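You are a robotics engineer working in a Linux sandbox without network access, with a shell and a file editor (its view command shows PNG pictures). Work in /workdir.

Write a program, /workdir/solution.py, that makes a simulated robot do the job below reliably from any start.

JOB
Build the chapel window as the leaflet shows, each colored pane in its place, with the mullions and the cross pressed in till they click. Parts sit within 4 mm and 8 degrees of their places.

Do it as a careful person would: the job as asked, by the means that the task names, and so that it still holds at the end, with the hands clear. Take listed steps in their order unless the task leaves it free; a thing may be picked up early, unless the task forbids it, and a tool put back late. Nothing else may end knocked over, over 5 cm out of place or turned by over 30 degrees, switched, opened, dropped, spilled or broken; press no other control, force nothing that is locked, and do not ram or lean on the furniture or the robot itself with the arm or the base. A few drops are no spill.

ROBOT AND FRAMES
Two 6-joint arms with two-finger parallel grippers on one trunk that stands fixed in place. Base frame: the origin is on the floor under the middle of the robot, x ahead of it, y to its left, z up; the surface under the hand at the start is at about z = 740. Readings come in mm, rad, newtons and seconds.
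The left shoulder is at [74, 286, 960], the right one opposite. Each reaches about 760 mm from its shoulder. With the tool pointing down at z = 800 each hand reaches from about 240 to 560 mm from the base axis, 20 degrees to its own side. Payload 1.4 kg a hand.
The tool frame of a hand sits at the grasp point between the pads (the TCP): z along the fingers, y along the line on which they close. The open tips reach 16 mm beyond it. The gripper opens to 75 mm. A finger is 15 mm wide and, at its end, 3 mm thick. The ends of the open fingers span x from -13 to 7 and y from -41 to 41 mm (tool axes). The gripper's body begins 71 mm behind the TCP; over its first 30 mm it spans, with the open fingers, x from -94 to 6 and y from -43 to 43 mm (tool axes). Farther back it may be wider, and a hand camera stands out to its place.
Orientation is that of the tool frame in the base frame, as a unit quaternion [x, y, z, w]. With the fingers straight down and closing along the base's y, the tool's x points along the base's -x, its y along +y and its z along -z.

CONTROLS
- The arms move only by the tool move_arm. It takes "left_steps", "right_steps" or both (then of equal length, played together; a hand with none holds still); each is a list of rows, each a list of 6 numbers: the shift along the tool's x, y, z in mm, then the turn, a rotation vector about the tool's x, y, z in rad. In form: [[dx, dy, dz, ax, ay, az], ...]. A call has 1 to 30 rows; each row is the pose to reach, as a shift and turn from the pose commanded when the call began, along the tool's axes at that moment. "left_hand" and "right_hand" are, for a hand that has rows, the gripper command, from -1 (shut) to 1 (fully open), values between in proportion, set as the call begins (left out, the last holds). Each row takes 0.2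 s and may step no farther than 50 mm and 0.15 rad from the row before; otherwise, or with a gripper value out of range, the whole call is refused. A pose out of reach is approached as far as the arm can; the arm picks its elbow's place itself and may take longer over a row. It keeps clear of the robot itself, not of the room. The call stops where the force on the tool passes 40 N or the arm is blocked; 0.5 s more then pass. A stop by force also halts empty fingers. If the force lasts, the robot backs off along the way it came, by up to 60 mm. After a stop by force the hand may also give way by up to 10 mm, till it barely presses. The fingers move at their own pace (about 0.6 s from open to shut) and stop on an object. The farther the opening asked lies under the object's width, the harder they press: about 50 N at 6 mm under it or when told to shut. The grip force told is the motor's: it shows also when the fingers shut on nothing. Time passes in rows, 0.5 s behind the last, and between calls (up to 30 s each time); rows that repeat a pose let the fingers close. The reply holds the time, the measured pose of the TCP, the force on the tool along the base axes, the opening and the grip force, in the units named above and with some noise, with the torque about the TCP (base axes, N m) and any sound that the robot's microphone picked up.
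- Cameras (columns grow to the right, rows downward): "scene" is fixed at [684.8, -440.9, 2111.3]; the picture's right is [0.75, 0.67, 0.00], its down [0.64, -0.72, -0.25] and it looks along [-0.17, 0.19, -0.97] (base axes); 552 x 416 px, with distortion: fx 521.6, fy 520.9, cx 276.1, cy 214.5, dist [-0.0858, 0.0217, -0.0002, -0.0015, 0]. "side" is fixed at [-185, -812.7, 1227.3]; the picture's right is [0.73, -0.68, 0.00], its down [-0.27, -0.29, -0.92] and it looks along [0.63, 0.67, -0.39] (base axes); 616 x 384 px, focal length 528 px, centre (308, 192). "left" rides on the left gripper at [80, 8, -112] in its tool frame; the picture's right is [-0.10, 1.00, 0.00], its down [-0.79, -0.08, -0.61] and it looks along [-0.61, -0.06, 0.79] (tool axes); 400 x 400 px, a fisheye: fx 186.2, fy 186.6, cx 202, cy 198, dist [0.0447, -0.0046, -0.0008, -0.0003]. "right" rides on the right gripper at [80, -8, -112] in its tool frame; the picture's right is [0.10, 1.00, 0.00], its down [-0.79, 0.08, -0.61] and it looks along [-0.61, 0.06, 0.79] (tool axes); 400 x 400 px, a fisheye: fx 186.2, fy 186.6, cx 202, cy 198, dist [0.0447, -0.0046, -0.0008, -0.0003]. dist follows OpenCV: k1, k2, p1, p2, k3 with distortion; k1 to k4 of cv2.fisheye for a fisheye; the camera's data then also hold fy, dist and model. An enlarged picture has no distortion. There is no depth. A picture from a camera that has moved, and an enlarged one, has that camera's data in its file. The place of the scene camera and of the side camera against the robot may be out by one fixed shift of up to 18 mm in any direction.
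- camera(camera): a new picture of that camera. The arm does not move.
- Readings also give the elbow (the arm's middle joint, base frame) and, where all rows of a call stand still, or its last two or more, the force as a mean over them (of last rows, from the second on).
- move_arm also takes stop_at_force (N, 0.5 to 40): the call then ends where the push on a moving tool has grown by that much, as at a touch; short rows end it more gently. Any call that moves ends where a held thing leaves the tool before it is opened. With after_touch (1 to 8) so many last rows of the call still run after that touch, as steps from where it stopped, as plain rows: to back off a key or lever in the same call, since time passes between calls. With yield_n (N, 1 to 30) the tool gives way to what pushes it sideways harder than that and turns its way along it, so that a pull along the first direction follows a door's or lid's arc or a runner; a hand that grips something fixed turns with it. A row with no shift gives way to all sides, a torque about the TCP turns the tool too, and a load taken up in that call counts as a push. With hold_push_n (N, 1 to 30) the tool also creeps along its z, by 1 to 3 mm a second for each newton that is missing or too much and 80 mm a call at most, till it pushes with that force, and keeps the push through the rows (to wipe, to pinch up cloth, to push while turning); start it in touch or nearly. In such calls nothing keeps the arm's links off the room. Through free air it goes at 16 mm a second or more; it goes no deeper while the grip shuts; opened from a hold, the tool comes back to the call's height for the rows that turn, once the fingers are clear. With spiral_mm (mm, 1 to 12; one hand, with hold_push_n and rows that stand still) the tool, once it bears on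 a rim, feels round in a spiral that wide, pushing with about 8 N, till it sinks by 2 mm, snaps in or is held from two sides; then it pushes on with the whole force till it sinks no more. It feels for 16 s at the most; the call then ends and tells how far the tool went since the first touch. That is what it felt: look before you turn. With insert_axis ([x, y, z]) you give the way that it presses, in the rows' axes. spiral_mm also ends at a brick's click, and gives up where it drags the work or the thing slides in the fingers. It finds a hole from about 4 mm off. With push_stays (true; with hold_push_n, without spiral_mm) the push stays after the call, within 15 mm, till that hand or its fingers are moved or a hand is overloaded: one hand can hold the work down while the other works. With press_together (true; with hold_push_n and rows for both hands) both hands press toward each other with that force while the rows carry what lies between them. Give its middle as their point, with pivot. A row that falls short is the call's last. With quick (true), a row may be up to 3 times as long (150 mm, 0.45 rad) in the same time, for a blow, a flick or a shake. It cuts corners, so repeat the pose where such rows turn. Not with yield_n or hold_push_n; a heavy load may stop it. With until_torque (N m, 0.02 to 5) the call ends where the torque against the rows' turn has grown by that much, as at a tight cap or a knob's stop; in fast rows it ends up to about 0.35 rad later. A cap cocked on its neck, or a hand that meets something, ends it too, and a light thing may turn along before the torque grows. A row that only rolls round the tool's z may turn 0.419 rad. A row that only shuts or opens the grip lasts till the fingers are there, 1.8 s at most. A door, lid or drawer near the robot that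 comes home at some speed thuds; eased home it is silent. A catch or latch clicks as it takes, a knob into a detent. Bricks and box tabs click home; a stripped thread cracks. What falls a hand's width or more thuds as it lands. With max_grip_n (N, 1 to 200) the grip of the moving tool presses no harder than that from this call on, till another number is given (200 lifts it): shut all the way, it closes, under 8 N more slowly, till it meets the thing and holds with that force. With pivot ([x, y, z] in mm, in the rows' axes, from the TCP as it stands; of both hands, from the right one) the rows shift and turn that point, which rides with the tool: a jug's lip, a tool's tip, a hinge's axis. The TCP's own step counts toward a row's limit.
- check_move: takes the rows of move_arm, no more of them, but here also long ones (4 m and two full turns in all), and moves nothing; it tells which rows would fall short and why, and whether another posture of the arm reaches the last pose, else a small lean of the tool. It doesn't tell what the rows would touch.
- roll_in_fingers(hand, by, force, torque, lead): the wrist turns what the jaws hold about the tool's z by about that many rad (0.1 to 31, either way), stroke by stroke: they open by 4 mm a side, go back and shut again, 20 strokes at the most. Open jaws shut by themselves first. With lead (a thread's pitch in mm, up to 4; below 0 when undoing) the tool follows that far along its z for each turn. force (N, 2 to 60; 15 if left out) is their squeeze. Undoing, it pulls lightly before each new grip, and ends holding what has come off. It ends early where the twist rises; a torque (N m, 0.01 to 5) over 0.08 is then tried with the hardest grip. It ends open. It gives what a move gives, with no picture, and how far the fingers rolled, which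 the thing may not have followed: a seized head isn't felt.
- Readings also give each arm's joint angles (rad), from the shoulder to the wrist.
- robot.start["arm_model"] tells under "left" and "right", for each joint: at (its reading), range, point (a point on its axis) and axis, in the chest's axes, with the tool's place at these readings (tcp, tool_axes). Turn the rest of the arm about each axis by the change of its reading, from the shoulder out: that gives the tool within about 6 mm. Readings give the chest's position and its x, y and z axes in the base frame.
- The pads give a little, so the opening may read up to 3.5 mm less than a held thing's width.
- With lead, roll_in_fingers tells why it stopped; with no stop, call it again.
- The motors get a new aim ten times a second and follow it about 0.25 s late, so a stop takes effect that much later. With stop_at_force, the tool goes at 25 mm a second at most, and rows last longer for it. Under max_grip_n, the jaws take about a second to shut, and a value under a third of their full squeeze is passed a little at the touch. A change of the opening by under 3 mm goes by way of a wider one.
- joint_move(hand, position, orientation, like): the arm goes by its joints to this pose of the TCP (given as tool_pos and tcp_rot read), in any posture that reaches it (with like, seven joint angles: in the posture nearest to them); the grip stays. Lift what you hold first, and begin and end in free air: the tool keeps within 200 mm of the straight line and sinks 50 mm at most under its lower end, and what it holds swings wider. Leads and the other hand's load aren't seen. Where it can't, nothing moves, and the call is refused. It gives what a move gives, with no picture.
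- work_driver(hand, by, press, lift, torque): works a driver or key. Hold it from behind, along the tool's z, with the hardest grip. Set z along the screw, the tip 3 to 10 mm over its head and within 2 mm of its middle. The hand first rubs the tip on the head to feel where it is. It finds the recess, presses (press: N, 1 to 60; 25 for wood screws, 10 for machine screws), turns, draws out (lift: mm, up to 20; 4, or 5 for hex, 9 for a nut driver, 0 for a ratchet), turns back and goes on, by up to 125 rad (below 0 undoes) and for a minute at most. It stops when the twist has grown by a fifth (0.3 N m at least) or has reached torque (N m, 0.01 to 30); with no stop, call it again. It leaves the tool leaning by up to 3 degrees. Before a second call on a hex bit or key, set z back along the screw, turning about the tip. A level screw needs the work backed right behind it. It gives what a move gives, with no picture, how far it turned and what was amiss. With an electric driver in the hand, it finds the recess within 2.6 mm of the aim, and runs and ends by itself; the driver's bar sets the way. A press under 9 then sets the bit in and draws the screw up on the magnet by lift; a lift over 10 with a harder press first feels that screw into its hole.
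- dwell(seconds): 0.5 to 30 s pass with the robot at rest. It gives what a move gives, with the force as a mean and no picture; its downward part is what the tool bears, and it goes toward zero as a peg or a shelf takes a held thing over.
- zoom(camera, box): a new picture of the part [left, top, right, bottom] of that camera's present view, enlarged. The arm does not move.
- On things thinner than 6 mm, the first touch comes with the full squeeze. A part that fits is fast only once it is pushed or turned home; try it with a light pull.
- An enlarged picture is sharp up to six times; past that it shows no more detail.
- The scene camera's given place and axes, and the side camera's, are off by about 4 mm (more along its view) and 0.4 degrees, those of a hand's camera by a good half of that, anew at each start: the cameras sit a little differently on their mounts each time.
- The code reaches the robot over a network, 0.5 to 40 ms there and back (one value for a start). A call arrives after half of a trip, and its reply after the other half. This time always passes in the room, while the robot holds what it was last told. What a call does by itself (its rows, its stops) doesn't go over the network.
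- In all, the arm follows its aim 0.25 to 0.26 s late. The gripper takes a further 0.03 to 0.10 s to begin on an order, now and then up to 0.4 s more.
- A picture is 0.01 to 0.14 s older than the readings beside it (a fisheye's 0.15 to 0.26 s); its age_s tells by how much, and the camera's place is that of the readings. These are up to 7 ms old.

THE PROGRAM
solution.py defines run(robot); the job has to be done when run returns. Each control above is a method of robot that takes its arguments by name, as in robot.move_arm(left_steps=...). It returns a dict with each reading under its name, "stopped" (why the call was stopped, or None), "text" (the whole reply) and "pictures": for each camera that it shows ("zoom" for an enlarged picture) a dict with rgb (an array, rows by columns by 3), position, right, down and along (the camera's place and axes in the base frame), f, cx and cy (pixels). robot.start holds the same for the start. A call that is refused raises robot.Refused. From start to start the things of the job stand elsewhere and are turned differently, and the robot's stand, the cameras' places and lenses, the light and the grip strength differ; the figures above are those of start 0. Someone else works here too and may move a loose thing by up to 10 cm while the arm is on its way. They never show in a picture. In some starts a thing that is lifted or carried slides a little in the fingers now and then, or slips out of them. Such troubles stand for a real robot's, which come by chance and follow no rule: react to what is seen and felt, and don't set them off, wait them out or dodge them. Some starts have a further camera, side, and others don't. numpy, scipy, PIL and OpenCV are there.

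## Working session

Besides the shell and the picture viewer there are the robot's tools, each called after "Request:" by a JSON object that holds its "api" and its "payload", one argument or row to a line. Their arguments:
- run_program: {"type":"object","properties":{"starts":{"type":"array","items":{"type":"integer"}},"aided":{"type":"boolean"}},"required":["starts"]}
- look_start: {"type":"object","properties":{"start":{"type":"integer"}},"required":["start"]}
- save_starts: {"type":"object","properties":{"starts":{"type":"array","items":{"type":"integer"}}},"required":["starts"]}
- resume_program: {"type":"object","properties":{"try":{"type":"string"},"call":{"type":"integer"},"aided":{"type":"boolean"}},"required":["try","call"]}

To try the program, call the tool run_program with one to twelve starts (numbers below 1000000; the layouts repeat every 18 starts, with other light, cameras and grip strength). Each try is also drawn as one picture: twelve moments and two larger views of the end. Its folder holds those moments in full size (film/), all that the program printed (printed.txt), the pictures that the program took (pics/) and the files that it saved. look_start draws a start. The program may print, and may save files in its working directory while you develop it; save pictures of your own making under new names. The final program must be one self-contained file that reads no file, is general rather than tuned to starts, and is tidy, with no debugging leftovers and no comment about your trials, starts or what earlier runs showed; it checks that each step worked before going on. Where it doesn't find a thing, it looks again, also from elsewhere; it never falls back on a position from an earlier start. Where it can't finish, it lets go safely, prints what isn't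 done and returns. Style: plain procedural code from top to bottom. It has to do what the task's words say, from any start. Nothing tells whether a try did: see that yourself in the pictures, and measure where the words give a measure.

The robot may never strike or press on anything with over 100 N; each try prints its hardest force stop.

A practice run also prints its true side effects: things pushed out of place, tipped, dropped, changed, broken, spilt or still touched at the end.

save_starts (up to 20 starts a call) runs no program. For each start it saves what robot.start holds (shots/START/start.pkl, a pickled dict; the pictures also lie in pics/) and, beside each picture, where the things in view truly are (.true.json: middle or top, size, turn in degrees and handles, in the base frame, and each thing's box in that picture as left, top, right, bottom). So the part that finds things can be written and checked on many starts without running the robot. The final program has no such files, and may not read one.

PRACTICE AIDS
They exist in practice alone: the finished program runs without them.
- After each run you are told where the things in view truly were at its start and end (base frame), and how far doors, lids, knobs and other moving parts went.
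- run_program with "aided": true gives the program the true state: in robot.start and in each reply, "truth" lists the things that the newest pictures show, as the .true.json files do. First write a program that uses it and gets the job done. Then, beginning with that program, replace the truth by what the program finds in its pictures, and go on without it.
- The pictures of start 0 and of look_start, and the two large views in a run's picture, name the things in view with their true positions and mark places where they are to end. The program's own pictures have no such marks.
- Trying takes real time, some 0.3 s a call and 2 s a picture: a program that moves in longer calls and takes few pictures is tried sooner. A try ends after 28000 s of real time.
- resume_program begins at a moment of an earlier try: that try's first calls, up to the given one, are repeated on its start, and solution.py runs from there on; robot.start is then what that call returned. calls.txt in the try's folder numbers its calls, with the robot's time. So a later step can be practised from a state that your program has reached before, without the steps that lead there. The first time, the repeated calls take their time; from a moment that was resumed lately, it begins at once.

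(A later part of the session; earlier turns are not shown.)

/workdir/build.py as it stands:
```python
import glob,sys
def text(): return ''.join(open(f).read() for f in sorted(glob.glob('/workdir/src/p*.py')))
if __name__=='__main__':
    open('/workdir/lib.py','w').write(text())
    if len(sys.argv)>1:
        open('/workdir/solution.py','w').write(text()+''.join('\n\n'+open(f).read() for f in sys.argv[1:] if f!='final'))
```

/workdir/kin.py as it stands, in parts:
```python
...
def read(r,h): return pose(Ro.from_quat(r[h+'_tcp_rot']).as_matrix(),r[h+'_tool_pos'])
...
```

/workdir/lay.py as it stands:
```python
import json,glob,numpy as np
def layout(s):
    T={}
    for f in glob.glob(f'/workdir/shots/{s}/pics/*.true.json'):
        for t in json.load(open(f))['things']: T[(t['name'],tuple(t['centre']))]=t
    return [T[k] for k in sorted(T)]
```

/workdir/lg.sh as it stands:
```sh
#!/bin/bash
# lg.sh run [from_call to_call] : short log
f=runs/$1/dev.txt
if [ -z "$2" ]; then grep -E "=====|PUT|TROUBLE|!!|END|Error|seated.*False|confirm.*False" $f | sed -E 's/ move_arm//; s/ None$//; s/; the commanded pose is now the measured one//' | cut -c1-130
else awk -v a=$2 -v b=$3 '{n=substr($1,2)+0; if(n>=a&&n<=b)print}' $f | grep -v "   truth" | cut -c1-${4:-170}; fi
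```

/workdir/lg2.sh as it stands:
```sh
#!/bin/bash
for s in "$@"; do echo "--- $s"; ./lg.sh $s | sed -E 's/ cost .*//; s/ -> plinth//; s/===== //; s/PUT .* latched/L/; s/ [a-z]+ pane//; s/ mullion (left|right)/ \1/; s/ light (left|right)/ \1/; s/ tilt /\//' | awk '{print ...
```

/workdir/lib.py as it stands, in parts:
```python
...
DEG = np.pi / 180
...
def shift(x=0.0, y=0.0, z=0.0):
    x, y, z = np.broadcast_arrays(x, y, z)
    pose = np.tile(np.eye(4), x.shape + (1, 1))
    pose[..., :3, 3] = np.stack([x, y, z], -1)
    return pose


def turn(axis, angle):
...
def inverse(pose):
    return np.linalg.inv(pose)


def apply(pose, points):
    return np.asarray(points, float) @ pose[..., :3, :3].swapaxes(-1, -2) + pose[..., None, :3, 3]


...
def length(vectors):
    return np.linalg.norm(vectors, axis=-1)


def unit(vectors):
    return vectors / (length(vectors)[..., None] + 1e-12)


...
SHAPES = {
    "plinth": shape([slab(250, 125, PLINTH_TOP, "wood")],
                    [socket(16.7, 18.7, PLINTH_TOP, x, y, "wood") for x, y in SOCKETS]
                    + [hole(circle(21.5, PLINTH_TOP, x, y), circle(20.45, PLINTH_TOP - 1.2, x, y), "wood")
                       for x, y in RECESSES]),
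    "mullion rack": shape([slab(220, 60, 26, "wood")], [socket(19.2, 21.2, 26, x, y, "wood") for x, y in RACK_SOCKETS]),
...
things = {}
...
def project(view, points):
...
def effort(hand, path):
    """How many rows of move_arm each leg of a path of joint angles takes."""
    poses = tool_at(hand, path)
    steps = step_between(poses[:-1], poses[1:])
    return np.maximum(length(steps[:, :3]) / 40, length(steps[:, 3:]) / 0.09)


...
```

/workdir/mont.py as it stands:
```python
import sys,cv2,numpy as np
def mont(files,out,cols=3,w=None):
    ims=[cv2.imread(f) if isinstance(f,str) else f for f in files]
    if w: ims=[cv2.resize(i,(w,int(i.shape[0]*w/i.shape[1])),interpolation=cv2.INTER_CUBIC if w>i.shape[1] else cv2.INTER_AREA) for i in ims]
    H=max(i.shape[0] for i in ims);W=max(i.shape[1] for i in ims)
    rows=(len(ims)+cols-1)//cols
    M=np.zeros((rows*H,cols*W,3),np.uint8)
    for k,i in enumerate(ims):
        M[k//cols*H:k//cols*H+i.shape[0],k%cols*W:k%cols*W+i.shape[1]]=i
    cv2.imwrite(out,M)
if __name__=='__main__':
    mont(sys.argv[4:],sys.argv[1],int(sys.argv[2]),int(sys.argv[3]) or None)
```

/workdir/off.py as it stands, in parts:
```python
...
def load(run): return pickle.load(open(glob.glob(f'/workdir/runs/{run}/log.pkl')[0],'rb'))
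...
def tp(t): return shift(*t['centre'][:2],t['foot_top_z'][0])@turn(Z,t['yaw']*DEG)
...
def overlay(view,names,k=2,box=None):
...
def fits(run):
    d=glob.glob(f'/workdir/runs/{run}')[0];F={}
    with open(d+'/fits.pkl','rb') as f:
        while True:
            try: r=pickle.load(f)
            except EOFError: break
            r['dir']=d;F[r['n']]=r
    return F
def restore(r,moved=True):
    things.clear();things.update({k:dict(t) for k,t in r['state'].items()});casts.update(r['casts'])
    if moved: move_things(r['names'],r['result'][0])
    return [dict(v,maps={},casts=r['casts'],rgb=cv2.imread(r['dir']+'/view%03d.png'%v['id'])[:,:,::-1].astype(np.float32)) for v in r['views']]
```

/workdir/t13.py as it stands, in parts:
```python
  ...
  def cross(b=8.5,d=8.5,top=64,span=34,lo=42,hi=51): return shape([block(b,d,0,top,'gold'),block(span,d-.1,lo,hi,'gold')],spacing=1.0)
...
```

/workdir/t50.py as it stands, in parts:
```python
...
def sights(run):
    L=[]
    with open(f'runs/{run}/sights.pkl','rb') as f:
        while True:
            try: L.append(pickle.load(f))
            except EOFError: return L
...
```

View /workdir/v/a.png

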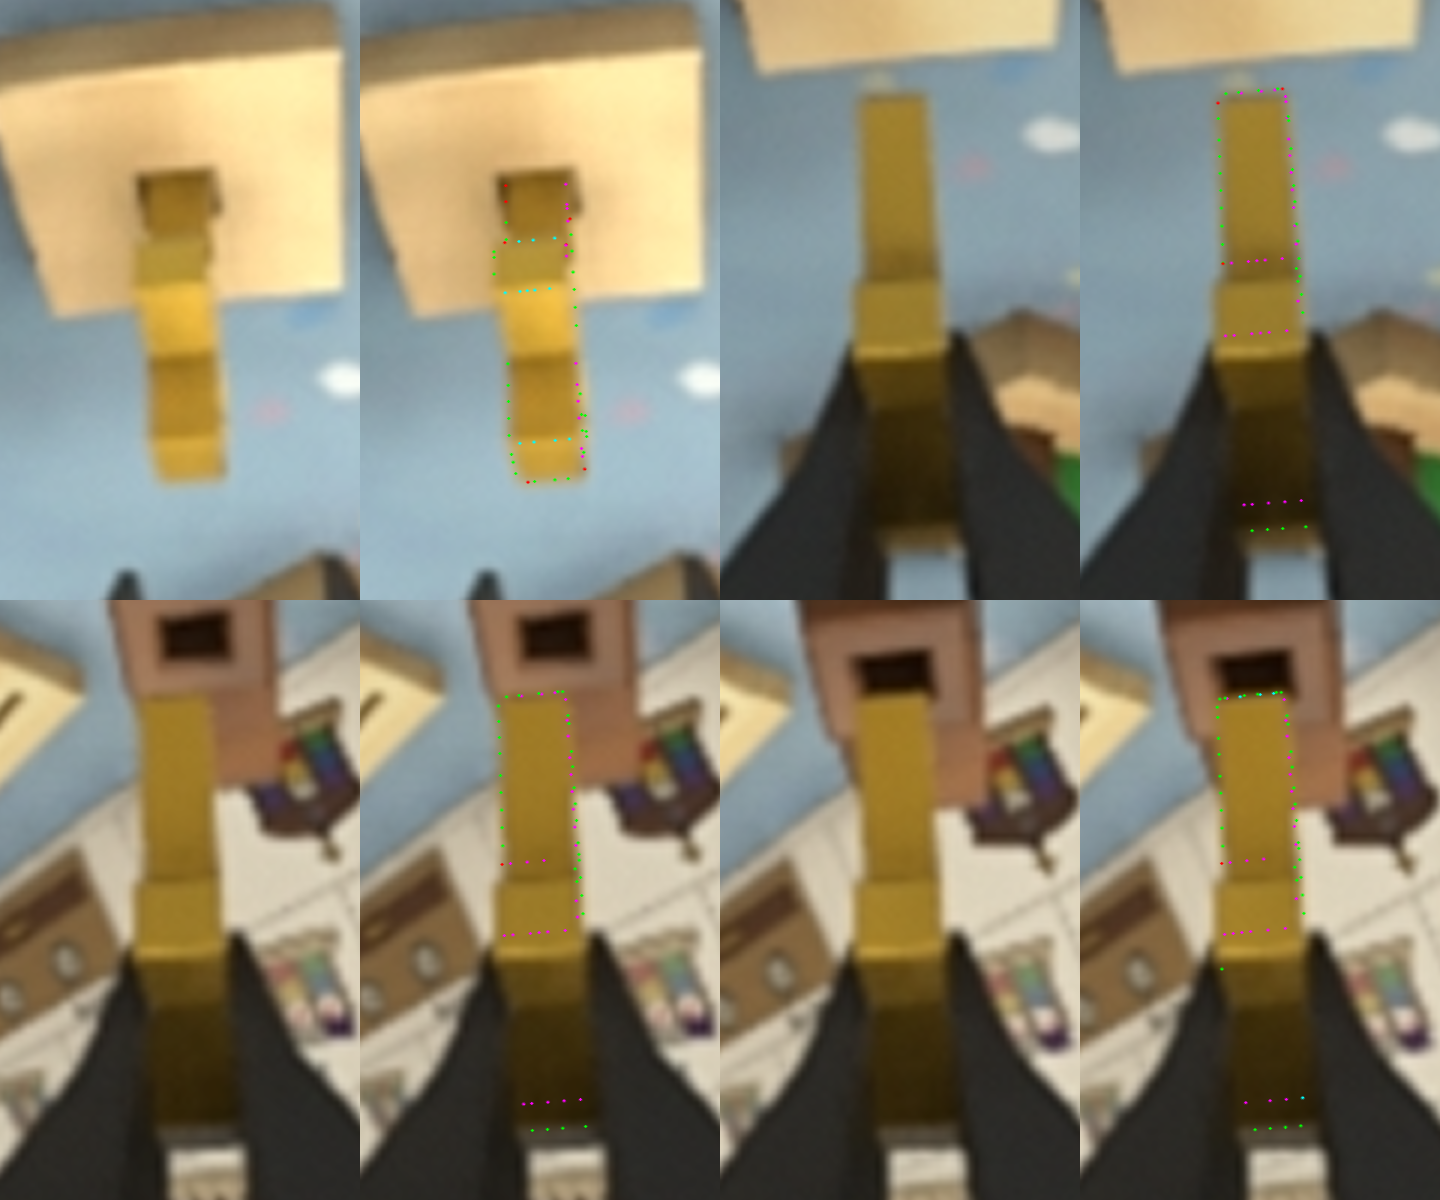

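```bash
cd /workdir && for d in runs/03[0-3]_start*; do echo "--- $d"; awk '/===== cross cross -> gable/{f=1; print} f&&/closed/{g=1;n=0} g&&/fit#.* cross /&&n<4{print;n++} g&&/!!|dip|seated|PUT/{print} /PUT cross|seated cross/{f=0;g=0}' $d/dev.txt | sed -E 's/\[([0-9]+) [0-9]+s\] +/\1 /; s/ move_arm//; s/ None//; s/found //; s/move //; s/===== cross cross -> gable//; s/ F\[.*//' | cut -c1-80 | tr '\n' ';' | tr -s ' '; echo; done
```

```text
--- runs/030_start20

--- runs/030_start22

--- runs/030_start25

--- runs/030_start29

--- runs/031_start37

--- runs/031_start39
678 left 38 tilt 32 cost 0.40;689 fit#252 cross 1 0.94 [-0.4 -0.1 -0.3] [-0.3 0.1 -0.2];689 fit#253 cross 1 0.93 [-0.6 0. -0.2] [-0.3 0.1 -0.2];692 fit#254 cross 2 0.98 [ 0.3 0.1 -0.2] [ 0. -0. -0.6];705 fit#257 cross 2 0.97 [0. 0. 0.] [-0.1 0.1 -0.4];706 dip 0.8 [-0.1 -0.9 -5.1] tilt 1.7;710 seated cross True;
--- runs/031_start42
841 left 38 tilt 40 cost 0.41;849 fit#318 cross 1 0.91 [-0.5 -0.2 -0.4] [ 0.2 0.1 -0.1];849 fit#319 cross 1 0.91 [-1. -0.2 -0.3] [ 0.2 0. -0.1];852 fit#320 cross 2 0.93 [-0.8 -0. 0.3] [0.2 0.1 0.3];852 fit#321 cross 2 0.91 [-1.1 -0. 0.5] [ 0.1 -0. 0.3];858 dip 0.8 [ -0.6 -0.4 -11.8] tilt 2.4;862 seated cross True;
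--- runs/031_start45
847 right 38 tilt 48 cost 0.70;857 fit#333 cross 1 0.95 [-0.1 0.2 0.2] [-0.1 0. -0.1];857 fit#334 cross 1 0.93 [-0.4 0.2 0.3] [-0.2 0.1 -0.1];860 fit#335 cross 2 0.95 [ 0.6 0.2 -0.1] [ 0.2 -0. 0.6];860 fit#336 cross 2 0.97 [ 1.5 0.3 -0.4] [0.1 0.3 0.5];876 dip 0.8 [-0.2 -0.1 -3.7] tilt 1.1;877 dip 2.0 [ -0.8 -0.1 -11.8] tilt 2.0;881 seated cross True;
--- runs/032_start37

--- runs/032_start40
566 right 10 tilt 56 cost 0.61;575 fit#285 cross 1 0.93 [ 0.1 -1. -0.9] [-0.2 -0.2 0.1];575 fit#286 cross 1 0.93 [ 0.2 -1.6 -0.8] [-0.1 -0.2 0.2];578 fit#287 cross 2 0.82 [-0.2 -0.1 -0.2] [-0.2 -0. 0.9];578 fit#288 cross 2 0.82 [-0.2 0. -0.3] [-0.3 -0. 0.9];585 dip 0.8 [ -1. -0.4 -11.4] tilt 2.5;589 seated cross True;
--- runs/032_start43
633 left 10 tilt 48 cost 0.45;646 fit#305 cross 1 0.91 [-0.2 -0.3 -0.5] [-0.2 0.2 0. ];646 fit#306 cross 1 0.91 [-0.1 -1.2 -0.8] [-0. 0.3 0.1];649 fit#307 cross 2 0.95 [ 0.1 1.2 -0.6] [ 0.2 -0.5 -0.4];649 fit#308 cross 2 0.95 [ 0.1 1.6 -0.3] [ 0.4 -0.4 -0.6];655 dip 0.8 [ 0.8 -0.3 -3.4] tilt 1.5;656 dip 2.0 [ 0.6 -0.9 -7.5] tilt 2.2;660 seated cross True;
--- runs/032_start47

--- runs/032_start48
690 left 38 tilt 40 cost 0.41;702 fit#279 cross 1 0.88 [ 0.3 -0.4 -0.5] [ 0.3 0.1 -0.1];702 fit#280 cross 1 0.92 [ 3.6 -0.5 -1.3] [0.2 0.1 0.1];705 fit#281 cross 2 0.86 [-0.3 0. 0.1] [ 0.1 0.3 -0. ];705 fit#282 cross 2 0.86 [-0.3 0.1 0.1] [ 0.1 0.4 -0. ];710 dip 0.8 [ 1.2 -0.4 -6.8] tilt 2.0;714 seated cross True;
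--- runs/032_start49
574 right 38 tilt 32 cost 1.77;592 fit#249 cross 1 0.74 [ 0.9 -0.4 -0.2] [-0.2 -0. -0.1];592 fit#250 cross 1 0.73 [ 2.1 -0.5 0.4] [-0.2 0.3 -0. ];592 fit#251 cross 1 0.72 [ 3. -0.6 0.8] [-0.1 0.9 0. ];597 fit#252 cross 2 0.94 [-0.9 0.1 0.5] [ 0.1 0.1 -0. ];601 dip 0.8 [ 1.2 0.1 -11.5] tilt 3.1;605 seated cross True;
--- runs/032_start50
656 left 10 tilt 56 cost 1.38;672 fit#318 cross 1 0.88 [-0.6 0.4 -1.1] [ 0.1 0.4 -0.3];672 fit#319 cross 1 0.88 [-0.8 0.8 -1.1] [ 0.1 0.4 -0.3];672 fit#320 cross 1 0.76 [ 0.1 -1.4 -0.8] [-0.9 -0.1 -0.1];675 fit#321 cross 2 0.92 [ 0.1 -1.3 0.6] [-0.3 0. 0. ];695 dip 0.8 [ 0.1 -0.6 -0.7] tilt 0.7;696 dip 2.0 [ 0.5 -0.9 -1.2] tilt 0.7;715 dip 0.8 [-0.6 0.8 -1. ] tilt 0.9;716 dip 2.0 [-0.3 0.8 -1.5] tilt 1.0;725 dip 0.8 [-1.6 -0. -1.4] tilt 0.9;726 !! pop, pop, pop;726 dip 2.0 [-2.4 0.3 -2.3] tilt 1.0;742 dip 0.8 [ 1.8 -0.6 -0.9] tilt 0.9;743 dip 2.0 [ 1.9 -0.7 -1.2] tilt 0.9;763 dip 0.8 [-0.5 1.1 -1.1] tilt 0.7;764 dip 2.0 [-0.7 1.2 -1.4] tilt 0.8;781 !! snap;781 dip 0.8 [ 0.5 1. -0.9] tilt 0.9;782 dip 2.0 [ 0.7 0.9 -1.3] tilt 1.0;788 dip 0.8 [-1.3 -0.8 -1.2] tilt 1.1;789 !! pop, pop;789 dip 2.0 [-1.6 -0.6 -3.4] tilt 1.2;796 dip 0.8 [ 0.8 -0.1 -1.1] tilt 0.9;797 dip 2.0 [ 0.6 0.1 -1.5] tilt 0.9;812 dip 0.8 [-1.1 -0.3 -1.1] tilt 1.1;813 dip 2.0 [-1.1 -0.1 -1.4] tilt 1.2;830 dip 0.8 [-0.7 0.5 -1. ] tilt 0.8;831 dip 2.0 [-0.3 0.1 -1.4] tilt 0.8;838 dip 0.8 [-1.4 -0. -6.6] tilt 1.6;842 seated cross True;
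--- runs/032_start51
596 left 10 tilt 48 cost 1.20;622 fit#260 cross 1 0.75 [ 0.9 -0. 0.1] [-0.5 -0. -0.2];622 fit#261 cross 1 0.75 [ 2.1 -0.2 -0.3] [-0.4 0.1 -0.1];622 fit#262 cross 1 0.55 [ 14.9 -1.5 -11.5] [-0.6 -3.5 -0.2];625 fit#263 cross 2 0.91 [-0.6 0.1 -1.3] [-0.3 0.1 -0.4];639 dip 0.8 [-1.2 -0.6 -2.5] tilt 1.6;640 dip 2.0 [-1. -0. -3.] tilt 1.7;646 dip 0.8 [-0.5 0.4 -2.7] tilt 1.3;647 dip 2.0 [-0.7 0.7 -2.9] tilt 1.4;653 dip 0.8 [-0.1 -1.3 -2.5] tilt 1.2;654 dip 2.0 [-0.1 -1.1 -2.7] tilt 1.3;665 dip 0.8 [-1.6 -0.4 -2.2] tilt 1.2;666 dip 2.0 [-1.9 -0.7 -2.6] tilt 1.3;691 dip 0.8 [-1.4 -0.9 -2.2] tilt 1.2;692 dip 2.0 [-1.2 -0.4 -2.5] tilt 1.3;700 dip 0.8 [-0.4 0.3 -2.8] tilt 1.2;701 dip 2.0 [-0.6 0.2 -3. ] tilt 1.3;712 dip 0.8 [ 1.5 0.3 -3.8] tilt 1.5;713 !! pop, pop, pop;713 dip 2.0 [ 1.4 -0.3 -5.7] tilt 1.7;717 seated cross True;
--- runs/033_start52
548 right 10 tilt 56 cost 1.23;561 fit#237 cross 1 0.87 [-0.4 0.9 -0.5] [ 0.4 -0. -0.2];561 fit#238 cross 1 0.89 [-0.4 1. -0.5] [ 0.7 0.1 -0.1];564 fit#239 cross 2 0.92 [-0.1 -0.2 -0.1] [ 0.1 0. -0.2];564 fit#240 cross 2 0.93 [-0.1 -0.2 -0.1] [ 0.2 0.1 -0.2];588 dip 0.8 [-0.5 -1.2 -2.3] tilt 1.2;589 !! pop, pop, pop;589 dip 2.0 [-1.3 -1.3 -3.9] tilt 1.2;596 dip 0.8 [-1. 0.4 -3.6] tilt 1.2;597 !! pop, snap;597 dip 2.0 [ -1. 0.8 -12.8] tilt 2.2;601 seated cross True;
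--- runs/033_start53
718 right 10 tilt 56 cost 0.74;730 fit#332 cross 1 0.90 [-0.2 -0.4 -0.3] [-0.1 0.2 0.2];730 fit#333 cross 1 0.85 [-0.2 -0.4 -0.3] [-0.3 0.2 0.2];733 fit#334 cross 2 0.92 [ 0. -0.5 -0.1] [-0.3 0.2 0.1];733 fit#335 cross 2 0.93 [ 0. -0.4 -0.1] [-0.4 0.1 0. ];748 !! pop, pop, pop, pop;748 dip 0.8 [ -0.2 0.3 -11.5] tilt 2.2;752 seated cross True;
--- runs/033_start54
552 right 38 tilt 48 cost 0.55;562 fit#243 cross 1 0.79 [-0.6 -0.3 -0.2] [ 0.1 0.4 -0.1];562 fit#244 cross 1 0.79 [-0.7 -0.3 -0.2] [ 0. 0.6 -0.1];562 fit#245 cross 1 0.88 [ 4.3 2.5 -0.9] [-2.8 5.8 -0.3];565 fit#246 cross 2 0.94 [-0.7 -0. 0.3] [0.2 0.3 0.4];575 !! snap, pop, pop, pop, pop;575 dip 0.8 [ -1.2 -1.2 -11.5] tilt 2.5;579 seated cross True;
--- runs/033_start55
1108 right 10 tilt 56 cost 0.59;1120 fit#644 cross 1 0.84 [-0.3 -0.4 -0.7] [ 0.3 -0. -0.2];1120 fit#645 cross 1 0.84 [-0.2 -0.4 -0.8] [ 0.4 0.1 -0.2];1123 fit#646 cross 2 0.91 [-0.6 -0.6 0. ] [ 0. -0.1 -0.3];1123 fit#647 cross 2 0.91 [-0.6 -0.7 0. ] [ 0.2 -0.2 -0.3];1136 dip 0.8 [-0.5 -1.5 -1.4] tilt 0.5;1137 dip 2.0 [-0.4 -1.7 -1.8] tilt 0.6;1143 !! pop, pop, pop, pop;1143 dip 0.8 [ 1.9 0.3 -1.4] tilt 0.3;1144 dip 2.0 [ 3.8 -0.6 -1.7] tilt 0.0;1159 dip 0.8 [ 1.9 -0. -9.2] tilt 1.3;1163 seated cross True;
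--- runs/033_start56
661 left 38 tilt 40 cost 0.42;674 fit#361 cross 1 0.85 [ 0.1 -0.3 -0.2] [ 0.2 0.2 -0.1];674 fit#362 cross 1 0.82 [ 0.1 -0.3 -0.2] [ 0.2 0.2 -0.1];677 fit#363 cross 2 0.93 [-0.1 0.1 -0.1] [ 0.4 0.1 -0.4];677 fit#364 cross 2 0.94 [-0. 0.1 -0.1] [ 0.4 0.2 -0.4];695 dip 0.8 [ 0.1 -0.5 -11.2] tilt 2.1;699 seated cross True;
--- runs/033_start59
557 left 10 tilt 40 cost 0.31;563 left 10 tilt 32 cost 1.32;574 fit#280 cross 1 0.77 [-0.1 0.3 0.5] [ 0.3 -0.3 0. ];574 fit#281 cross 1 0.89 [-0.3 -1.2 -3.3] [-0.5 -0.5 0.3];577 fit#282 cross 2 0.98 [ 0.4 -0.5 -0.3] [-0.3 -0.4 0.5];585 fit#285 cross 2 0.95 [ 0.2 0. -0.1] [-0.4 0.1 0.4];592 dip 0.8 [ 0.5 0.8 -7.4] tilt 1.7;593 !! thud;606 seated cross False;
--- runs/033_start65
606 left 10 tilt 56 cost 0.67;619 fit#268 cross 1 0.84 [-0.2 -0.5 -0.4] [-0.2 0.3 0.1];619 fit#269 cross 1 0.82 [-0.2 0.4 -0.9] [ 0.3 0.4 -0.1];622 fit#270 cross 2 0.89 [0.1 0.4 0.4] [-0.1 -0.1 0.4];622 fit#271 cross 2 0.87 [-0. 0.8 -0.3] [ 0.2 -0.2 0.2];632 dip 0.8 [-0. -0.2 -1.9] tilt 0.8;633 dip 2.0 [-0.6 0.9 -2.6] tilt 0.9;640 !! pop, pop;640 dip 0.8 [-0.1 -0.1 -2.3] tilt 1.0;641 !! pop, pop;641 dip 2.0 [ 0.3 0.8 -11.4] tilt 2.1;645 seated cross True;
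--- runs/033_start69
919 left 10 tilt 48 cost 0.90;925 right 10 tilt 48 cost 1.01;947 fit#426 cross 1 0.82 [ 0.2 -1. -0.4] [-0.3 -0.8 -0.2];947 fit#427 cross 1 0.82 [ 0.2 -1. -0.4] [-0.4 -0.8 -0.2];951 fit#428 cross 2 0.99 [0.2 0.2 0.1] [-0.1 -0.1 -0.1];961 fit#431 cross 2 0.97 [-0.7 0. -0.1] [0.2 0.2 0.1];962 !! pop, pop, pop, pop;962 dip 0.8 [ -0.5 0.5 -12. ] tilt 2.4;966 seated cross True;
```

```bash
cd /workdir && grep -l "max_grip" *.py runs/*/solution.py src_old*/* 2>/dev/null | head; ls runs | tr '\n' ' '; echo; grep -n "max_grip" -r runs/*/calls.txt | cut -c1-200 | head -5; head -c 600 runs/033_start53/calls.txt; cat drop.py
```

```text
e9.py
runs/026_start11/solution.py
002_start0 003_start0 004_start1 005_start2 006_start0 007_start0 008_start0 008_start1 008_start2 008_start3 008_start4 008_start5 009_start10 009_start11 009_start12 009_start13 009_start14 009_start15 009_start16 009_start17 009_start6 009_start7 009_start8 009_start9 010_start0 011_start0 011_start2 011_start4 011_start9 012_start0 012_start4 013_start0 013_start4 014_start4 015_start0 015_start5 016_start0 016_start5 017_start0 017_start7 018_start7 019_start7 021_start4 022_start0 022_start1 022_start11 022_start13 023_start11 024_start11 025_start11 026_start11 027_start0 027_start13 027_start16 027_start4 028_start18 028_start21 028_start24 028_start28 029_start19 029_start21 029_start26 029_start28 030_start20 030_start22 030_start25 030_start29 031_start37 031_start39 031_start42 031_start45 032_start37 032_start40 032_start43 032_start47 032_start48 032_start49 032_start50 032_start51 033_start52 033_start53 033_start54 033_start55 033_start56 033_start59 033_start65 033_start69 
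1 1.4 s joint_move
2 7.9 s move_arm
3 8.9 s move_arm
4 9.7 s joint_move
5 16.2 s move_arm
6 17.3 s move_arm
7 17.3 s camera
8 29.9 s move_arm
9 32.4 s move_arm
10 32.4 s camera
11 37.6 s move_arm
12 37.6 s camera
13 44.5 s move_arm
14 51.2 s move_arm
15 52.1 s move_arm
16 52.1 s camera
17 58.4 s move_arm
18 58.4 s camera
19 63.2 s move_arm
20 63.2 s camera
21 66.5 s move_arm
22 66.5 s camera
23 70.3 s move_arm
24 70.3 s camera
25 77.2 s move_arm
26 78.3 s move_arm
27 84.8 s move_arm
28 84.8 s camera
29 93.3 s move_arm
30 99.8 s move_arm
31 99.9 s camera
32 102.0 s move_arm
33 104.7 s move_arm
DEV.inject=False;DEV.target=None
_drive2=drive
def drive(arm,path,*a,**k):
    if DEV.inject and arm.held and getattr(DEV,'place',None) and len(path)>6:
        DEV.inject=False;n=max(1,int(len(path)*DEV.rng.uniform(0.0,0.75)))
        _drive2(arm,path[:n],*a,**k);say('DROP',arm.held,middle_of(arm.held).round())
        set_fingers(arm,arm.width+12);raise Trouble('injected drop')
    return _drive2(arm,path,*a,**k)
_loose=loose_parts
def loose_parts(s):
    r=_loose(s);return [DEV.target] if DEV.target in r and not DEV.wide else r
DEV.wide=False
_way=in_the_way
_let=leave
def leave(arm,place):
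    n=arm.held;_let(arm,place)
    if any(place is p for p in STEPS): place.part=n
_put=put
def put(arm,place): (_put if place.on else leave)(arm,place)
def truth_near(name):
    key=kind_of(name) if kind_of(name)!='pane' else things[name]['shape']
    T=[t for t in DEV.robot.camera(camera='scene').get('truth') or [] if key in t['name']]
    return ' | '.join('%s z%.0f-%.0f y%.0f t%d'%(np.round(t['centre']).astype(int).tolist(),*t['foot_top_z'],t['yaw'],t['tilt']) for t in T)
wrap('search_part',None,lambda r,n:say('FOUND',n,middle_of(n).round(),things[n]['pose'][2,:3],'%.0f'%(heading(things[n]['pose'])/DEG),'TRUTH',truth_near(n)))
wrap('still_there',None,lambda r,n:say('still there',n,r))
def recover_quiet(t):
    say('TROUBLE',t,'| missing',t.missing)
    if 'inject' in str(t): DEV.robot.dwell(seconds=1)
    snapshot('%04d'%DEV.calls)
def _run(robot):
    wake(robot);survey();say('lost',belief.lost)
    while belief.lost: take_step(0)
    name_panes();DEV.rng=np.random.default_rng(int(things['plinth']['pose'][0,3]))
    real=list(STEPS);STEPS[:]=[]
    panes=list(DEV.rng.permutation([n for n in things if n.startswith('pane ') and n!='pane rack']))
    jobs=[('light 1',real[0]),(str(panes[0]),None),('mullion 1',real[2]),('cross',None),(str(panes[1]),None),('mullion 4',real[5]),('gable',None),(str(panes[2]),None),('mullion 2',real[3])]
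    for name,place in jobs:
        if time.time()-DEV.t0>3000: break
        DEV.target=name;DEV.inject=True
        if place is None:
            spots=free_spots(name,False);spots.sort(key=lambda s:length(s.pose[:2,3]-things['plinth']['pose'][:2,3]+[100,0]))
            place=next((s for s in spots[:40] if direct_move(name,s).cost<2),spots[0])
        STEPS.append(place);trouble=None;failures=0;say('JOB',name,things[name]['shape'])
        for _ in range(9):
            try:
                if trouble: recover(trouble)
                trouble=None
                if place.part or failures>3: break
                take_step(failures)
            except (Trouble,robot.Refused) as e:
                trouble=e if isinstance(e,Trouble) else Trouble(str(e));failures+=1
        say('RESULT',name,bool(place.part),truth_near(name))
        if not place.part:
            STEPS.pop();belief.lost.clear()
            for arm in arms.values():
                if arm.held:
                    try: set_aside(arm)
                    except Trouble: set_fingers(arm,75);things[arm.held].update(base=arm.held,pose=NOWHERE);arm.held=None
        belief.latched=catches_due()
```

```bash
cd /workdir && cat e9.py; cut -c1-200 runs/026_start11/dev.txt | grep -v "fit#" | head -60; cat runs/026_start11/printed.txt | head -40
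```

```text
def tell(robot,cam='scene'):
    r=robot.camera(camera=cam)
    return ' '.join('%s%d:%.0f/%.0f/%.0f t%d'%(t['name'][-7:-6],t['centre'][1],t['foot_top_z'][0],t['centre'][2],t['foot_top_z'][1],t['tilt']) for t in r.get('truth') or [] if 'mull' in t['name'] or 'gable' in t['name'])
def press_home(arm, catches):
    for push in (3, 5, 8):
        drive(arm, [joints_for(arm.hand, shift(z=-1.5) @ arm.tool)], push)
        say("push", push, arm.force, belief.latched,arm.opening)
        if belief.latched >= catches:
            break
@guarded
def run(robot):
    resume(robot,'/workdir/runs/022_start11/ck06.pkl');belief.latched=3
    steps=leaflet()
    reseat('mullion 3',steps[3][1],4);say(tell(robot))
    place=steps[15][1];place.release=place.entry+3
    move=plan_move('gable',things['gable']['pose'],place);arm=move.arm
    pick(move);put(move);say(tell(robot))
    place=steps[16][1]
    move=plan_move('cross',things['cross']['pose'],place);arm=move.arm
    pick(move);checkpoint(16)
    _travel=travel
    def tr(arm,*a):
        _travel(arm,*a);send(arm,[arm.aim]*4,max_grip_n=2.5);say('light',arm.opening,DEV.last[arm.hand+'_grasp_force'])
    globals()['travel']=tr
    put(move)
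    say('END',belief.latched,tell(robot))
[213 1s] reseat mullion 3 0.034906585039886584
[218 18s]     settle (2.5, 0.03) 
[221 24s]     settle (1.0, 0.02) (2.2 1.1 2.1|0.6) (-0.3 -0.3 0.9|0.3)
[222 28s] closed 15.4 [-0.26 -0.1  -1.02  0.    0.    0.  ]
[223 32s]    !! move_arm snap None
[223 32s] push 3 [-2.6 -0.7  2.5] 4 15.4
[227 38s] placed mullion 3 [ 0.   -0.75 -1.03  0.01  0.    0.  ] latched 4
[228 39s] w-69:740/775/810 t0 m-49:748/823/897 t0 m-113:748/823/897 t0 m14:748/823/897 t0
[231 46s]     settle (2.5, 0.03) (-0.8 -0.9 -1.9|0.8)
[233 50s]     settle (1.0, 0.02) (0.5 -0.7 0.3|0.4)
[234 52s] closed 27.8 [-0.64 -0.57 -0.15  0.01 -0.   -0.  ]
[239 68s] look [ 3.64 -2.85 23.67]
[240 73s]     settle (2.5, 0.03) (0.0 2.3 -1.5|0.3)
[242 76s] look [ 2.14 -0.32  7.55]
[243 80s]     settle (0.7, 0.015) (0.4 0.4 0.1|0.3)
[243 80s] over [ 0.34 -0.43  2.09] [-1.5  0.  -2.4]
[247 88s] placed gable [ 0.16 -0.09  0.45 -0.02 -0.    0.01] latched 4
[248 89s] w-81:886/921/956 t0 m-49:748/823/897 t0 m-113:748/823/897 t0 m14:748/823/897 t0
[252 99s]     settle (2.5, 0.03) (-1.0 -2.8 -6.6|1.0) (0.2 1.1 -3.5|0.2)
[258 109s]     settle (1.0, 0.02) (0.8 1.5 5.3|0.7) (0.4 0.6 1.6|0.2) (0.4 0.5 1.6|0.1) (0.1 0.7 1.5|0.2) (0.0 0.5 0.7|0.2)
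[259 111s] closed 37.1 [-0.47  0.6  -0.56 -0.    0.   -0.  ]
[261 116s] checkpoint 16 call 261
[263 126s] light 37.8 5.0
[265 128s] look [ 0.1   0.28 30.67]
[267 134s]     settle (2.5, 0.03) (-2.3 -2.0 0.5|0.4) (-1.0 -0.6 -3.2|0.5)
[269 137s] look [-0.23  1.46  3.1 ]
[272 147s]     settle (0.7, 0.015) (-0.4 0.4 1.9|0.4) (-0.4 0.4 -2.7|0.6) (0.1 -0.2 1.2|0.5)
[272 147s] over [-0.21 -0.07  3.23] [1.6 0.9 0.1]
[273 150s] at -2.0 [ 0.39  0.53 -2.12] [-1.3 -0.2 -0.6]
[274 154s] at -5.0 [ 1.34 -2.09 -2.55] [2.2 1.7 2.3]
[275 158s]    !! move_arm pop, pop, pop, pop None
[275 158s] down [ 2.71 -5.91  4.01] [-0.1  0.3  0.2]
[276 162s] push 3 [-2.2 -1.5 -0.8] 0 37.8
[277 165s] push 5 [-3.  -2.3 -1.6] 0 37.8
[278 169s] push 8 [-5.  -2.7 -1.5] 0 37.8
[282 177s] placed cross [-0.  0.  0. -0.  0.  0.] latched 0
[283 178s] END 0 w-91:759/796/833 t127 m-49:749/824/899 t4 m-113:749/824/899 t4 m16:749/824/899 t5
```

```bash
cd /workdir && cat > /tmp/z.py <<'E'
exec(open('off.py').read())
F=fits('033_start59');ims=[]
def crop(v,c,k=7,h=50):
    x,y=c.round().astype(int)
    return overlay(v,['cross'],k)[max(0,(y-h)*k):(y+h)*k,(x-20)*k:(x+20)*k]
r=F[280];v=restore(r,False)[0];P=things['cross']['pose'].copy()
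c=project(v,apply(P,[(0,0,35)]))[0]
ims.append(crop(v,c))
print('eye in cross frame',apply(inverse(P),[v['pose'][:3,3]]),'tool',(inverse(P)@things['left palm']['pose'])[:3,3])
for a in (-9,-6,-3,3,6,9):
    things['cross']['pose']=P@shift(z=45)@turn(Y,a*DEG)@shift(z=-45)
    ims.append(crop(v,c))
mont(ims,'v/a.png',7)
E
python3 /tmp/z.py
```

```text
eye in cross frame [[-132.001    6.736  108.475]] tool [-6.252  0.    54.272]
```

View /workdir/v/a.png

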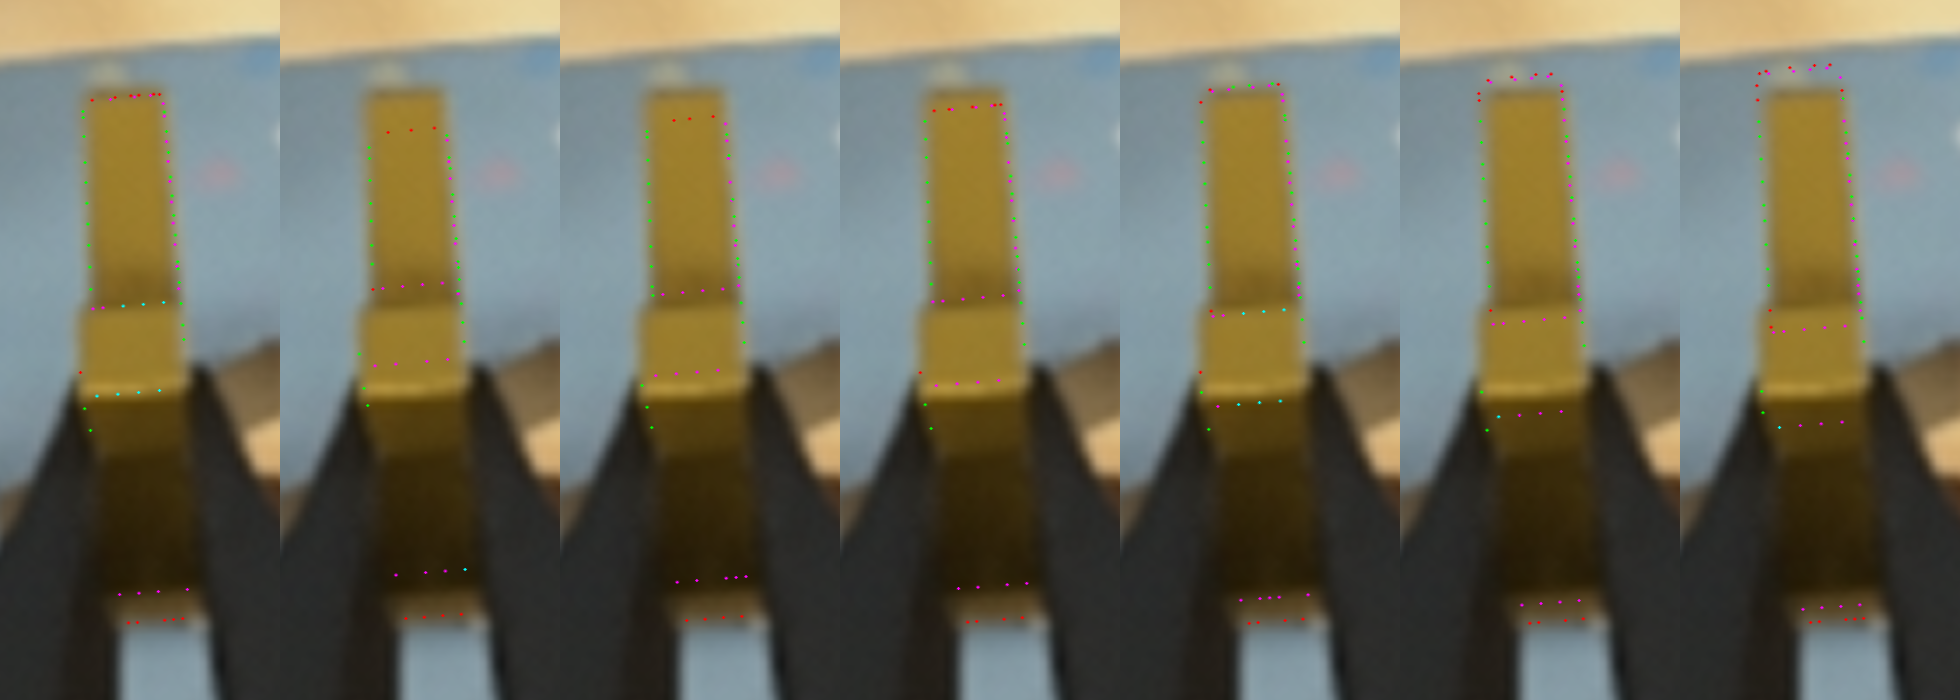

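```bash
cd /workdir && cat t53.py | head -40; cat > t55.py <<'E'
exec(open('off.py').read())
def recs(d):
    with open(d+'/sights.pkl','rb') as f:
        while True:
            try: yield pickle.load(f)
            except EOFError: return
rows={}
for d in sorted(glob.glob('runs/%s_start*'%sys.argv[1])):
    last={}
    for r in recs(d):
        if r['held'] and r['base']=='plinth' and r['n']==2 and r['ok'] and r['truth']:
            T=r['truth'];pl=[t for t in T if 'plinth' in t['name']]
            sh=r['part']['shape'];pts=SHAPES[sh]['points'];mid=apply(r['part']['pose'],[(pts.min(0)+pts.max(0))/2])[0]
            c=[t for t in T if sh.split()[-1] in t['name']]
            if not c or not pl: continue
            t=min(c,key=lambda t:length(np.array(t['centre'])-mid))
            P=r['P1'];Pt=tp(pl[0])
            if Pt[:3,0]@P[:3,0]<0: Pt=Pt@turn(Z,np.pi)
            bel=mid-P[:3,3];tru=np.array(t['centre'])-Pt[:3,3]
            if length(bel-tru)>15: continue
            e=P[:3,:3].T@bel-Pt[:3,:3].T@tru
            away=P[:3,:3].T@unit(np.r_[(mid-r['eye'][:3,3])[:2],0]);side=np.cross([0,0,1],away)
            edge=abs(away[0])>.7
            last[r['held'],r['call']//40]=(sh.split()[-1],edge,e@away,e@side,e[2],d[-7:],r['call'])
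    for v in last.values(): rows.setdefault(v[:2],[]).append(v[2:])
for k,v in sorted(rows.items()):
    a=np.array([x[:3] for x in v]);print(k,len(a),'believed-true: away,side,up mean',a.mean(0),'sd',a.std(0))
    for s in sorted({x[3] for x in v}): print('     ',s,np.array([x[:3] for x in v if x[3]==s]).mean(0),len([x for x in v if x[3]==s]))
E
python3 t55.py 033
```

```text
import re,glob,numpy as np
np.set_printoptions(precision=1,suppress=True,linewidth=200)
miss=[]
for d in sorted(glob.glob('runs/029_*')+glob.glob('runs/031*')+glob.glob('runs/032*')):
    held=None;grp=[];last=None
    def flush():
        global grp
        if grp:
            best=None;most=0
            for (f,m,n),mar in zip(grp,(0,.04,.12)):
                if f>max(.4,most+mar): best=(f,m,n)
                most=max(most,f)
            if best and np.linalg.norm(best[1][:3])>2.6: print(d[5:],best[2],held,grip,best[0],best[1],[g[0] for g in grp])
        grp=[]
    for l in open(d+'/dev.txt'):
        m=re.search(r'===== (\w+(?: \d)?) .* (left|right) (\d+) tilt (\d+)',l)
        if m: name=m.group(1);grip=m.group(3)+'/'+m.group(4)
        m=re.search(r'closed \S+ \[(.*)\]',l)
        if m: held=name;miss.append((np.linalg.norm(np.array(m.group(1).split(),float)),d[5:],name))
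        if 'let go' in l or 'PUT' in l: flush();held=None
        m=re.search(r'fit#(\d+) (.*) (\d) found (\S+) move \[(.*)\] \[(.*)\]',l)
        if m and held and m.group(2)==held: grp.append((float(m.group(4)),np.array((m.group(5)+' '+m.group(6)).split(),float),m.group(1)))
        else: flush()
print(len(miss),sorted(miss)[-8:])
('gable', np.False_) 1 believed-true: away,side,up mean [-0.271 -0.03  -0.104] sd [0. 0. 0.]
      start52 [-0.271 -0.03  -0.104] 1
('gable', np.True_) 8 believed-true: away,side,up mean [-0.349  0.018 -0.107] sd [0.58  0.592 0.618]
      start53 [ 0.495 -0.516 -0.452] 1
      start54 [-0.216 -0.049 -0.116] 1
      start55 [-0.924  0.282  0.043] 1
      start56 [-0.772 -1.155 -0.756] 1
      start59 [-0.361  0.276  0.159] 1
      start65 [-0.784  0.152 -0.43 ] 2
      start69 [0.556 1.    1.126] 1
('light', np.False_) 11 believed-true: away,side,up mean [ 0.288 -0.076  0.653] sd [0.81  0.323 0.826]
      start53 [ 0.406 -0.037  1.271] 2
      start54 [0.959 0.133 0.132] 2
      start55 [ 0.43  -0.341  0.608] 3
      start56 [-0.385  0.179  0.93 ] 2
      start59 [ 0.197 -0.276 -0.08 ] 1
      start69 [-0.276 -0.087  0.773] 1
('light', np.True_) 8 believed-true: away,side,up mean [-0.145 -0.008  1.129] sd [0.74  0.364 0.728]
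      start52 [-0.922  0.012  1.588] 2
      start56 [-1.032 -0.278  1.989] 1
      start59 [ 0.327 -0.125  1.707] 1
      start65 [ 0.077 -0.089  1.032] 2
      start69 [0.618 0.247 0.047] 2
('mullion', np.False_) 24 believed-true: away,side,up mean [0.034 0.117 0.229] sd [0.697 0.412 0.56 ]
      start52 [-0.916  0.633  0.629] 4
      start53 [0.324 0.364 0.188] 4
      start54 [ 0.098 -0.377  0.151] 3
      start55 [ 0.95  -0.336 -0.339] 4
      start56 [-0.507  0.163  0.122] 3
      start59 [ 0.305  0.575 -0.387] 1
      start65 [ 0.333 -0.025  1.099] 2
      start69 [-0.122  0.094  0.318] 3
('mullion', np.True_) 4 believed-true: away,side,up mean [1.016 0.269 0.594] sd [0.62  0.479 0.683]
      start59 [1.23 0.21 0.63] 3
      start65 [0.373 0.446 0.484] 1
('pane', np.False_) 80 believed-true: away,side,up mean [-0.704  0.046  0.466] sd [0.846 0.444 0.715]
      start52 [-0.649 -0.239  0.134] 12
      start53 [-0.866  0.522  1.318] 10
      start54 [-1.364 -0.145  0.584] 8
      start55 [-0.615 -0.113  0.191] 9
      start56 [-0.754  0.104  0.385] 13
      start59 [-0.254  0.164  0.127] 11
      start65 [-0.774  0.064  0.918] 11
      start69 [-0.384 -0.055 -0.06 ] 6
('pane', np.True_) 15 believed-true: away,side,up mean [-0.533  0.132  0.341] sd [0.896 0.357 0.708]
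      start53 [-0.907 -0.017  0.441] 1
      start54 [-1.229  0.079 -0.277] 3
      start55 [-0.877  0.002  0.631] 4
      start59 [-0.901  0.126 -0.089] 2
      start69 [0.383 0.299 0.631] 5
```

```bash
cd /workdir && ./lg.sh 033_start55 411 470 200 | grep -v "settle" | awk '!/fit#/ || /pane 6/' | cut -c1-150 | head -70; ./lg2.sh 033_start55 | sed -n '12,24p' | cut -c1-260
```

```text
[411 1192s] seated pane 2 True
[411 1192s] PUT pane 2 latched 4
[411 1192s] ===== pane 6 blue pane -> plinth right 56 tilt 40 cost 0.45
[416 1210s]   fit#188 pane 6 1 found 0.95 move [-0.   0.2  0. ] [-0.1  0.2  0.3]
[425 1225s] closed 55.3 [-0.03 -0.    0.44]
[427 1230s]   fit#190 pane 6 1 found 0.94 move [0.1 0.  0. ] [ 0.5 -0.3 -0.1]
[427 1230s]   fit#191 pane 6 1 found 0.97 move [0.  0.1 0. ] [ 0.4 -0.6 -0. ]
[430 1238s]   fit#192 pane 6 2 found 0.95 move [-1.   0.9  0.9] [-0.5 -0.1  0.2]
[430 1239s]   fit#193 pane 6 2 found 0.96 move [-1.3  1.1  0.9] [-0.8 -0.5  0.2]
[430 1240s]    look [ 1.1 -1.1 -3.5] [ 7.9 -1.9 24.6] tilt 1.5 F[ 0.   0.5 -0.6]
[443 1269s]   fit#195 pane 6 2 found 0.83 move [ 1.9 -2.1 -1.5] [-0.3 -0.4 -0.2]
[443 1269s]   fit#196 pane 6 2 found 0.84 move [ 1.9 -2.1 -1.5] [-0.4 -0.5 -0.2]
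[443 1270s]    look [-0.4  0.5 -0.6] [ 0.6 -1.7  4.4] tilt 0.3 F[-0.6 -0.2 -0.7]
[452 1290s]   fit#198 pane 6 2 found 0.81 move [ 0.1 -0.2 -0.2] [-0.1 -0.1 -0.1]
[452 1290s]   fit#199 pane 6 2 found 0.81 move [ 0.  -0.1 -0.2] [-0.2 -0.2 -0.1]
[452 1291s]    look [0.4 0.8 0.2] [0.7 0.4 5.8] tilt 0.3 F[ 0.7  0.4 -1.1]
[452 1291s] over [0.7 0.4 5.8] tilt 0.3 F[ 0.7  0.4 -1.1]
[453 1295s] dip 0.0 [0.3 0.8 0.6] tilt 0.9 F[-1.8 -3.  -0.7]
[453 1295s] over [0.3 0.8 0.6] tilt 0.9 F[-1.8 -3.  -0.7]
[454 1297s] dip 0.0 [ 0.1  1.  -1. ] tilt 1.1 F[ 0.4  0.7 -0.6]
[454 1297s] let go [ 0.1  1.  -1. ] tilt 1.1 F[ 0.4  0.7 -0.6]
[458 1305s]   fit#202 pane 6 2 found 0.00 move [ 0.  -0.   0.1] [-0.4  0.3  0.8]
[458 1305s]   fit#203 pane 6 2 found 0.00 move [-0.   0.   0.1] [-0.8  0.8  0.6]
[461 1316s]   fit#205 pane 6 2 found 0.00 move [-0.3  0.2 -0.4] [ 0.  -0.1 -0.1]
[461 1317s]   fit#206 pane 6 2 found 0.00 move [ 0.1 -0.4 -2. ] [ 0.1 -0.2 -0.1]
[464 1325s]   fit#208 pane 6 2 found 0.00 move [0. 0. 0.] [0. 0. 0.]
[464 1325s]   fit#209 pane 6 2 found 0.00 move [0. 0. 0.] [0. 0. 0.]
[468 1336s]   fit#211 pane 6 2 found 0.00 move [ 0.6 -0.6  2.6] [0.1 0.  0. ]
[468 1336s]   fit#212 pane 6 2 found 0.00 move [ 0.3 -0.9  2.6] [ 0.3 -0.1  0.2]
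[468 1336s] seated pane 6 False
[468 1336s] TROUBLE pane 6 does not sit in its place | missing pane 6 [(None, 65.4), (None, 65.3)]
[411] pane 6 right 56/40 ; [468] 6 False ; [468] TROUBLE pane 6 does not sit in its place | 6 [(None, 65.4), (None, 65.3)]
[487] pane 7 right 56/40 ; [509] !! pop ; [512] L 3
[519] mullion 3 right 18/32 ; [526] !! snap ; [533] pane 3 right 5/32 ; [558] L 4
[559] pane 6 -> [ 397. -529.] right 56/108 ; [582] L 4
[583] pane 6 -> [ 325. -167.] right 56/132 ; [599] TROUBLE the hand does not get 6 | missing pane 6 [(None, 65.4), (None, 70.1)]
[613] pane 6 -> [464. 208.] right 56/132 ; [631] TROUBLE the fingers did not close 6 | missing pane 6 [(None, 65.4), (None, 69.5)]
[645] pane 6 -> [407.  88.] right 56/132 ; [672] TROUBLE the fingers did not close 6 | missing pane 6 [(None, 65.4), (None, 69.8)]
[686] pane 6 -> [335. 246.] right 56/132 ; [713] TROUBLE the fingers did not close 6 | missing pane 6 [(None, 65.4), (None, 69.3)]
[727] pane 6 -> [479. 177.] right 56/132 ; [754] TROUBLE the fingers did not close 6 | missing pane 6 [(None, 65.4), (None, 69.1)]
[768] pane 6 -> [382.  94.] right 40/90 ; [814] L 4
[815] pane 6 left 56/100 ; [850] !! pop, pop ; [854] L 2
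[864] mullion 4 left 16/40 ; [877] !! snap ; [878] !! pop ; [879] !! snap ; [893] mullion 1 left 16/40 ; [909] !! snap ; [915] pane 1 right 56/40 ; [951] !! pop ; [955] L 3
[962] mullion 2 right 18/24 ; [972] !! snap ; [978] pane 5 right 5/40 ; [1006] L 4
```

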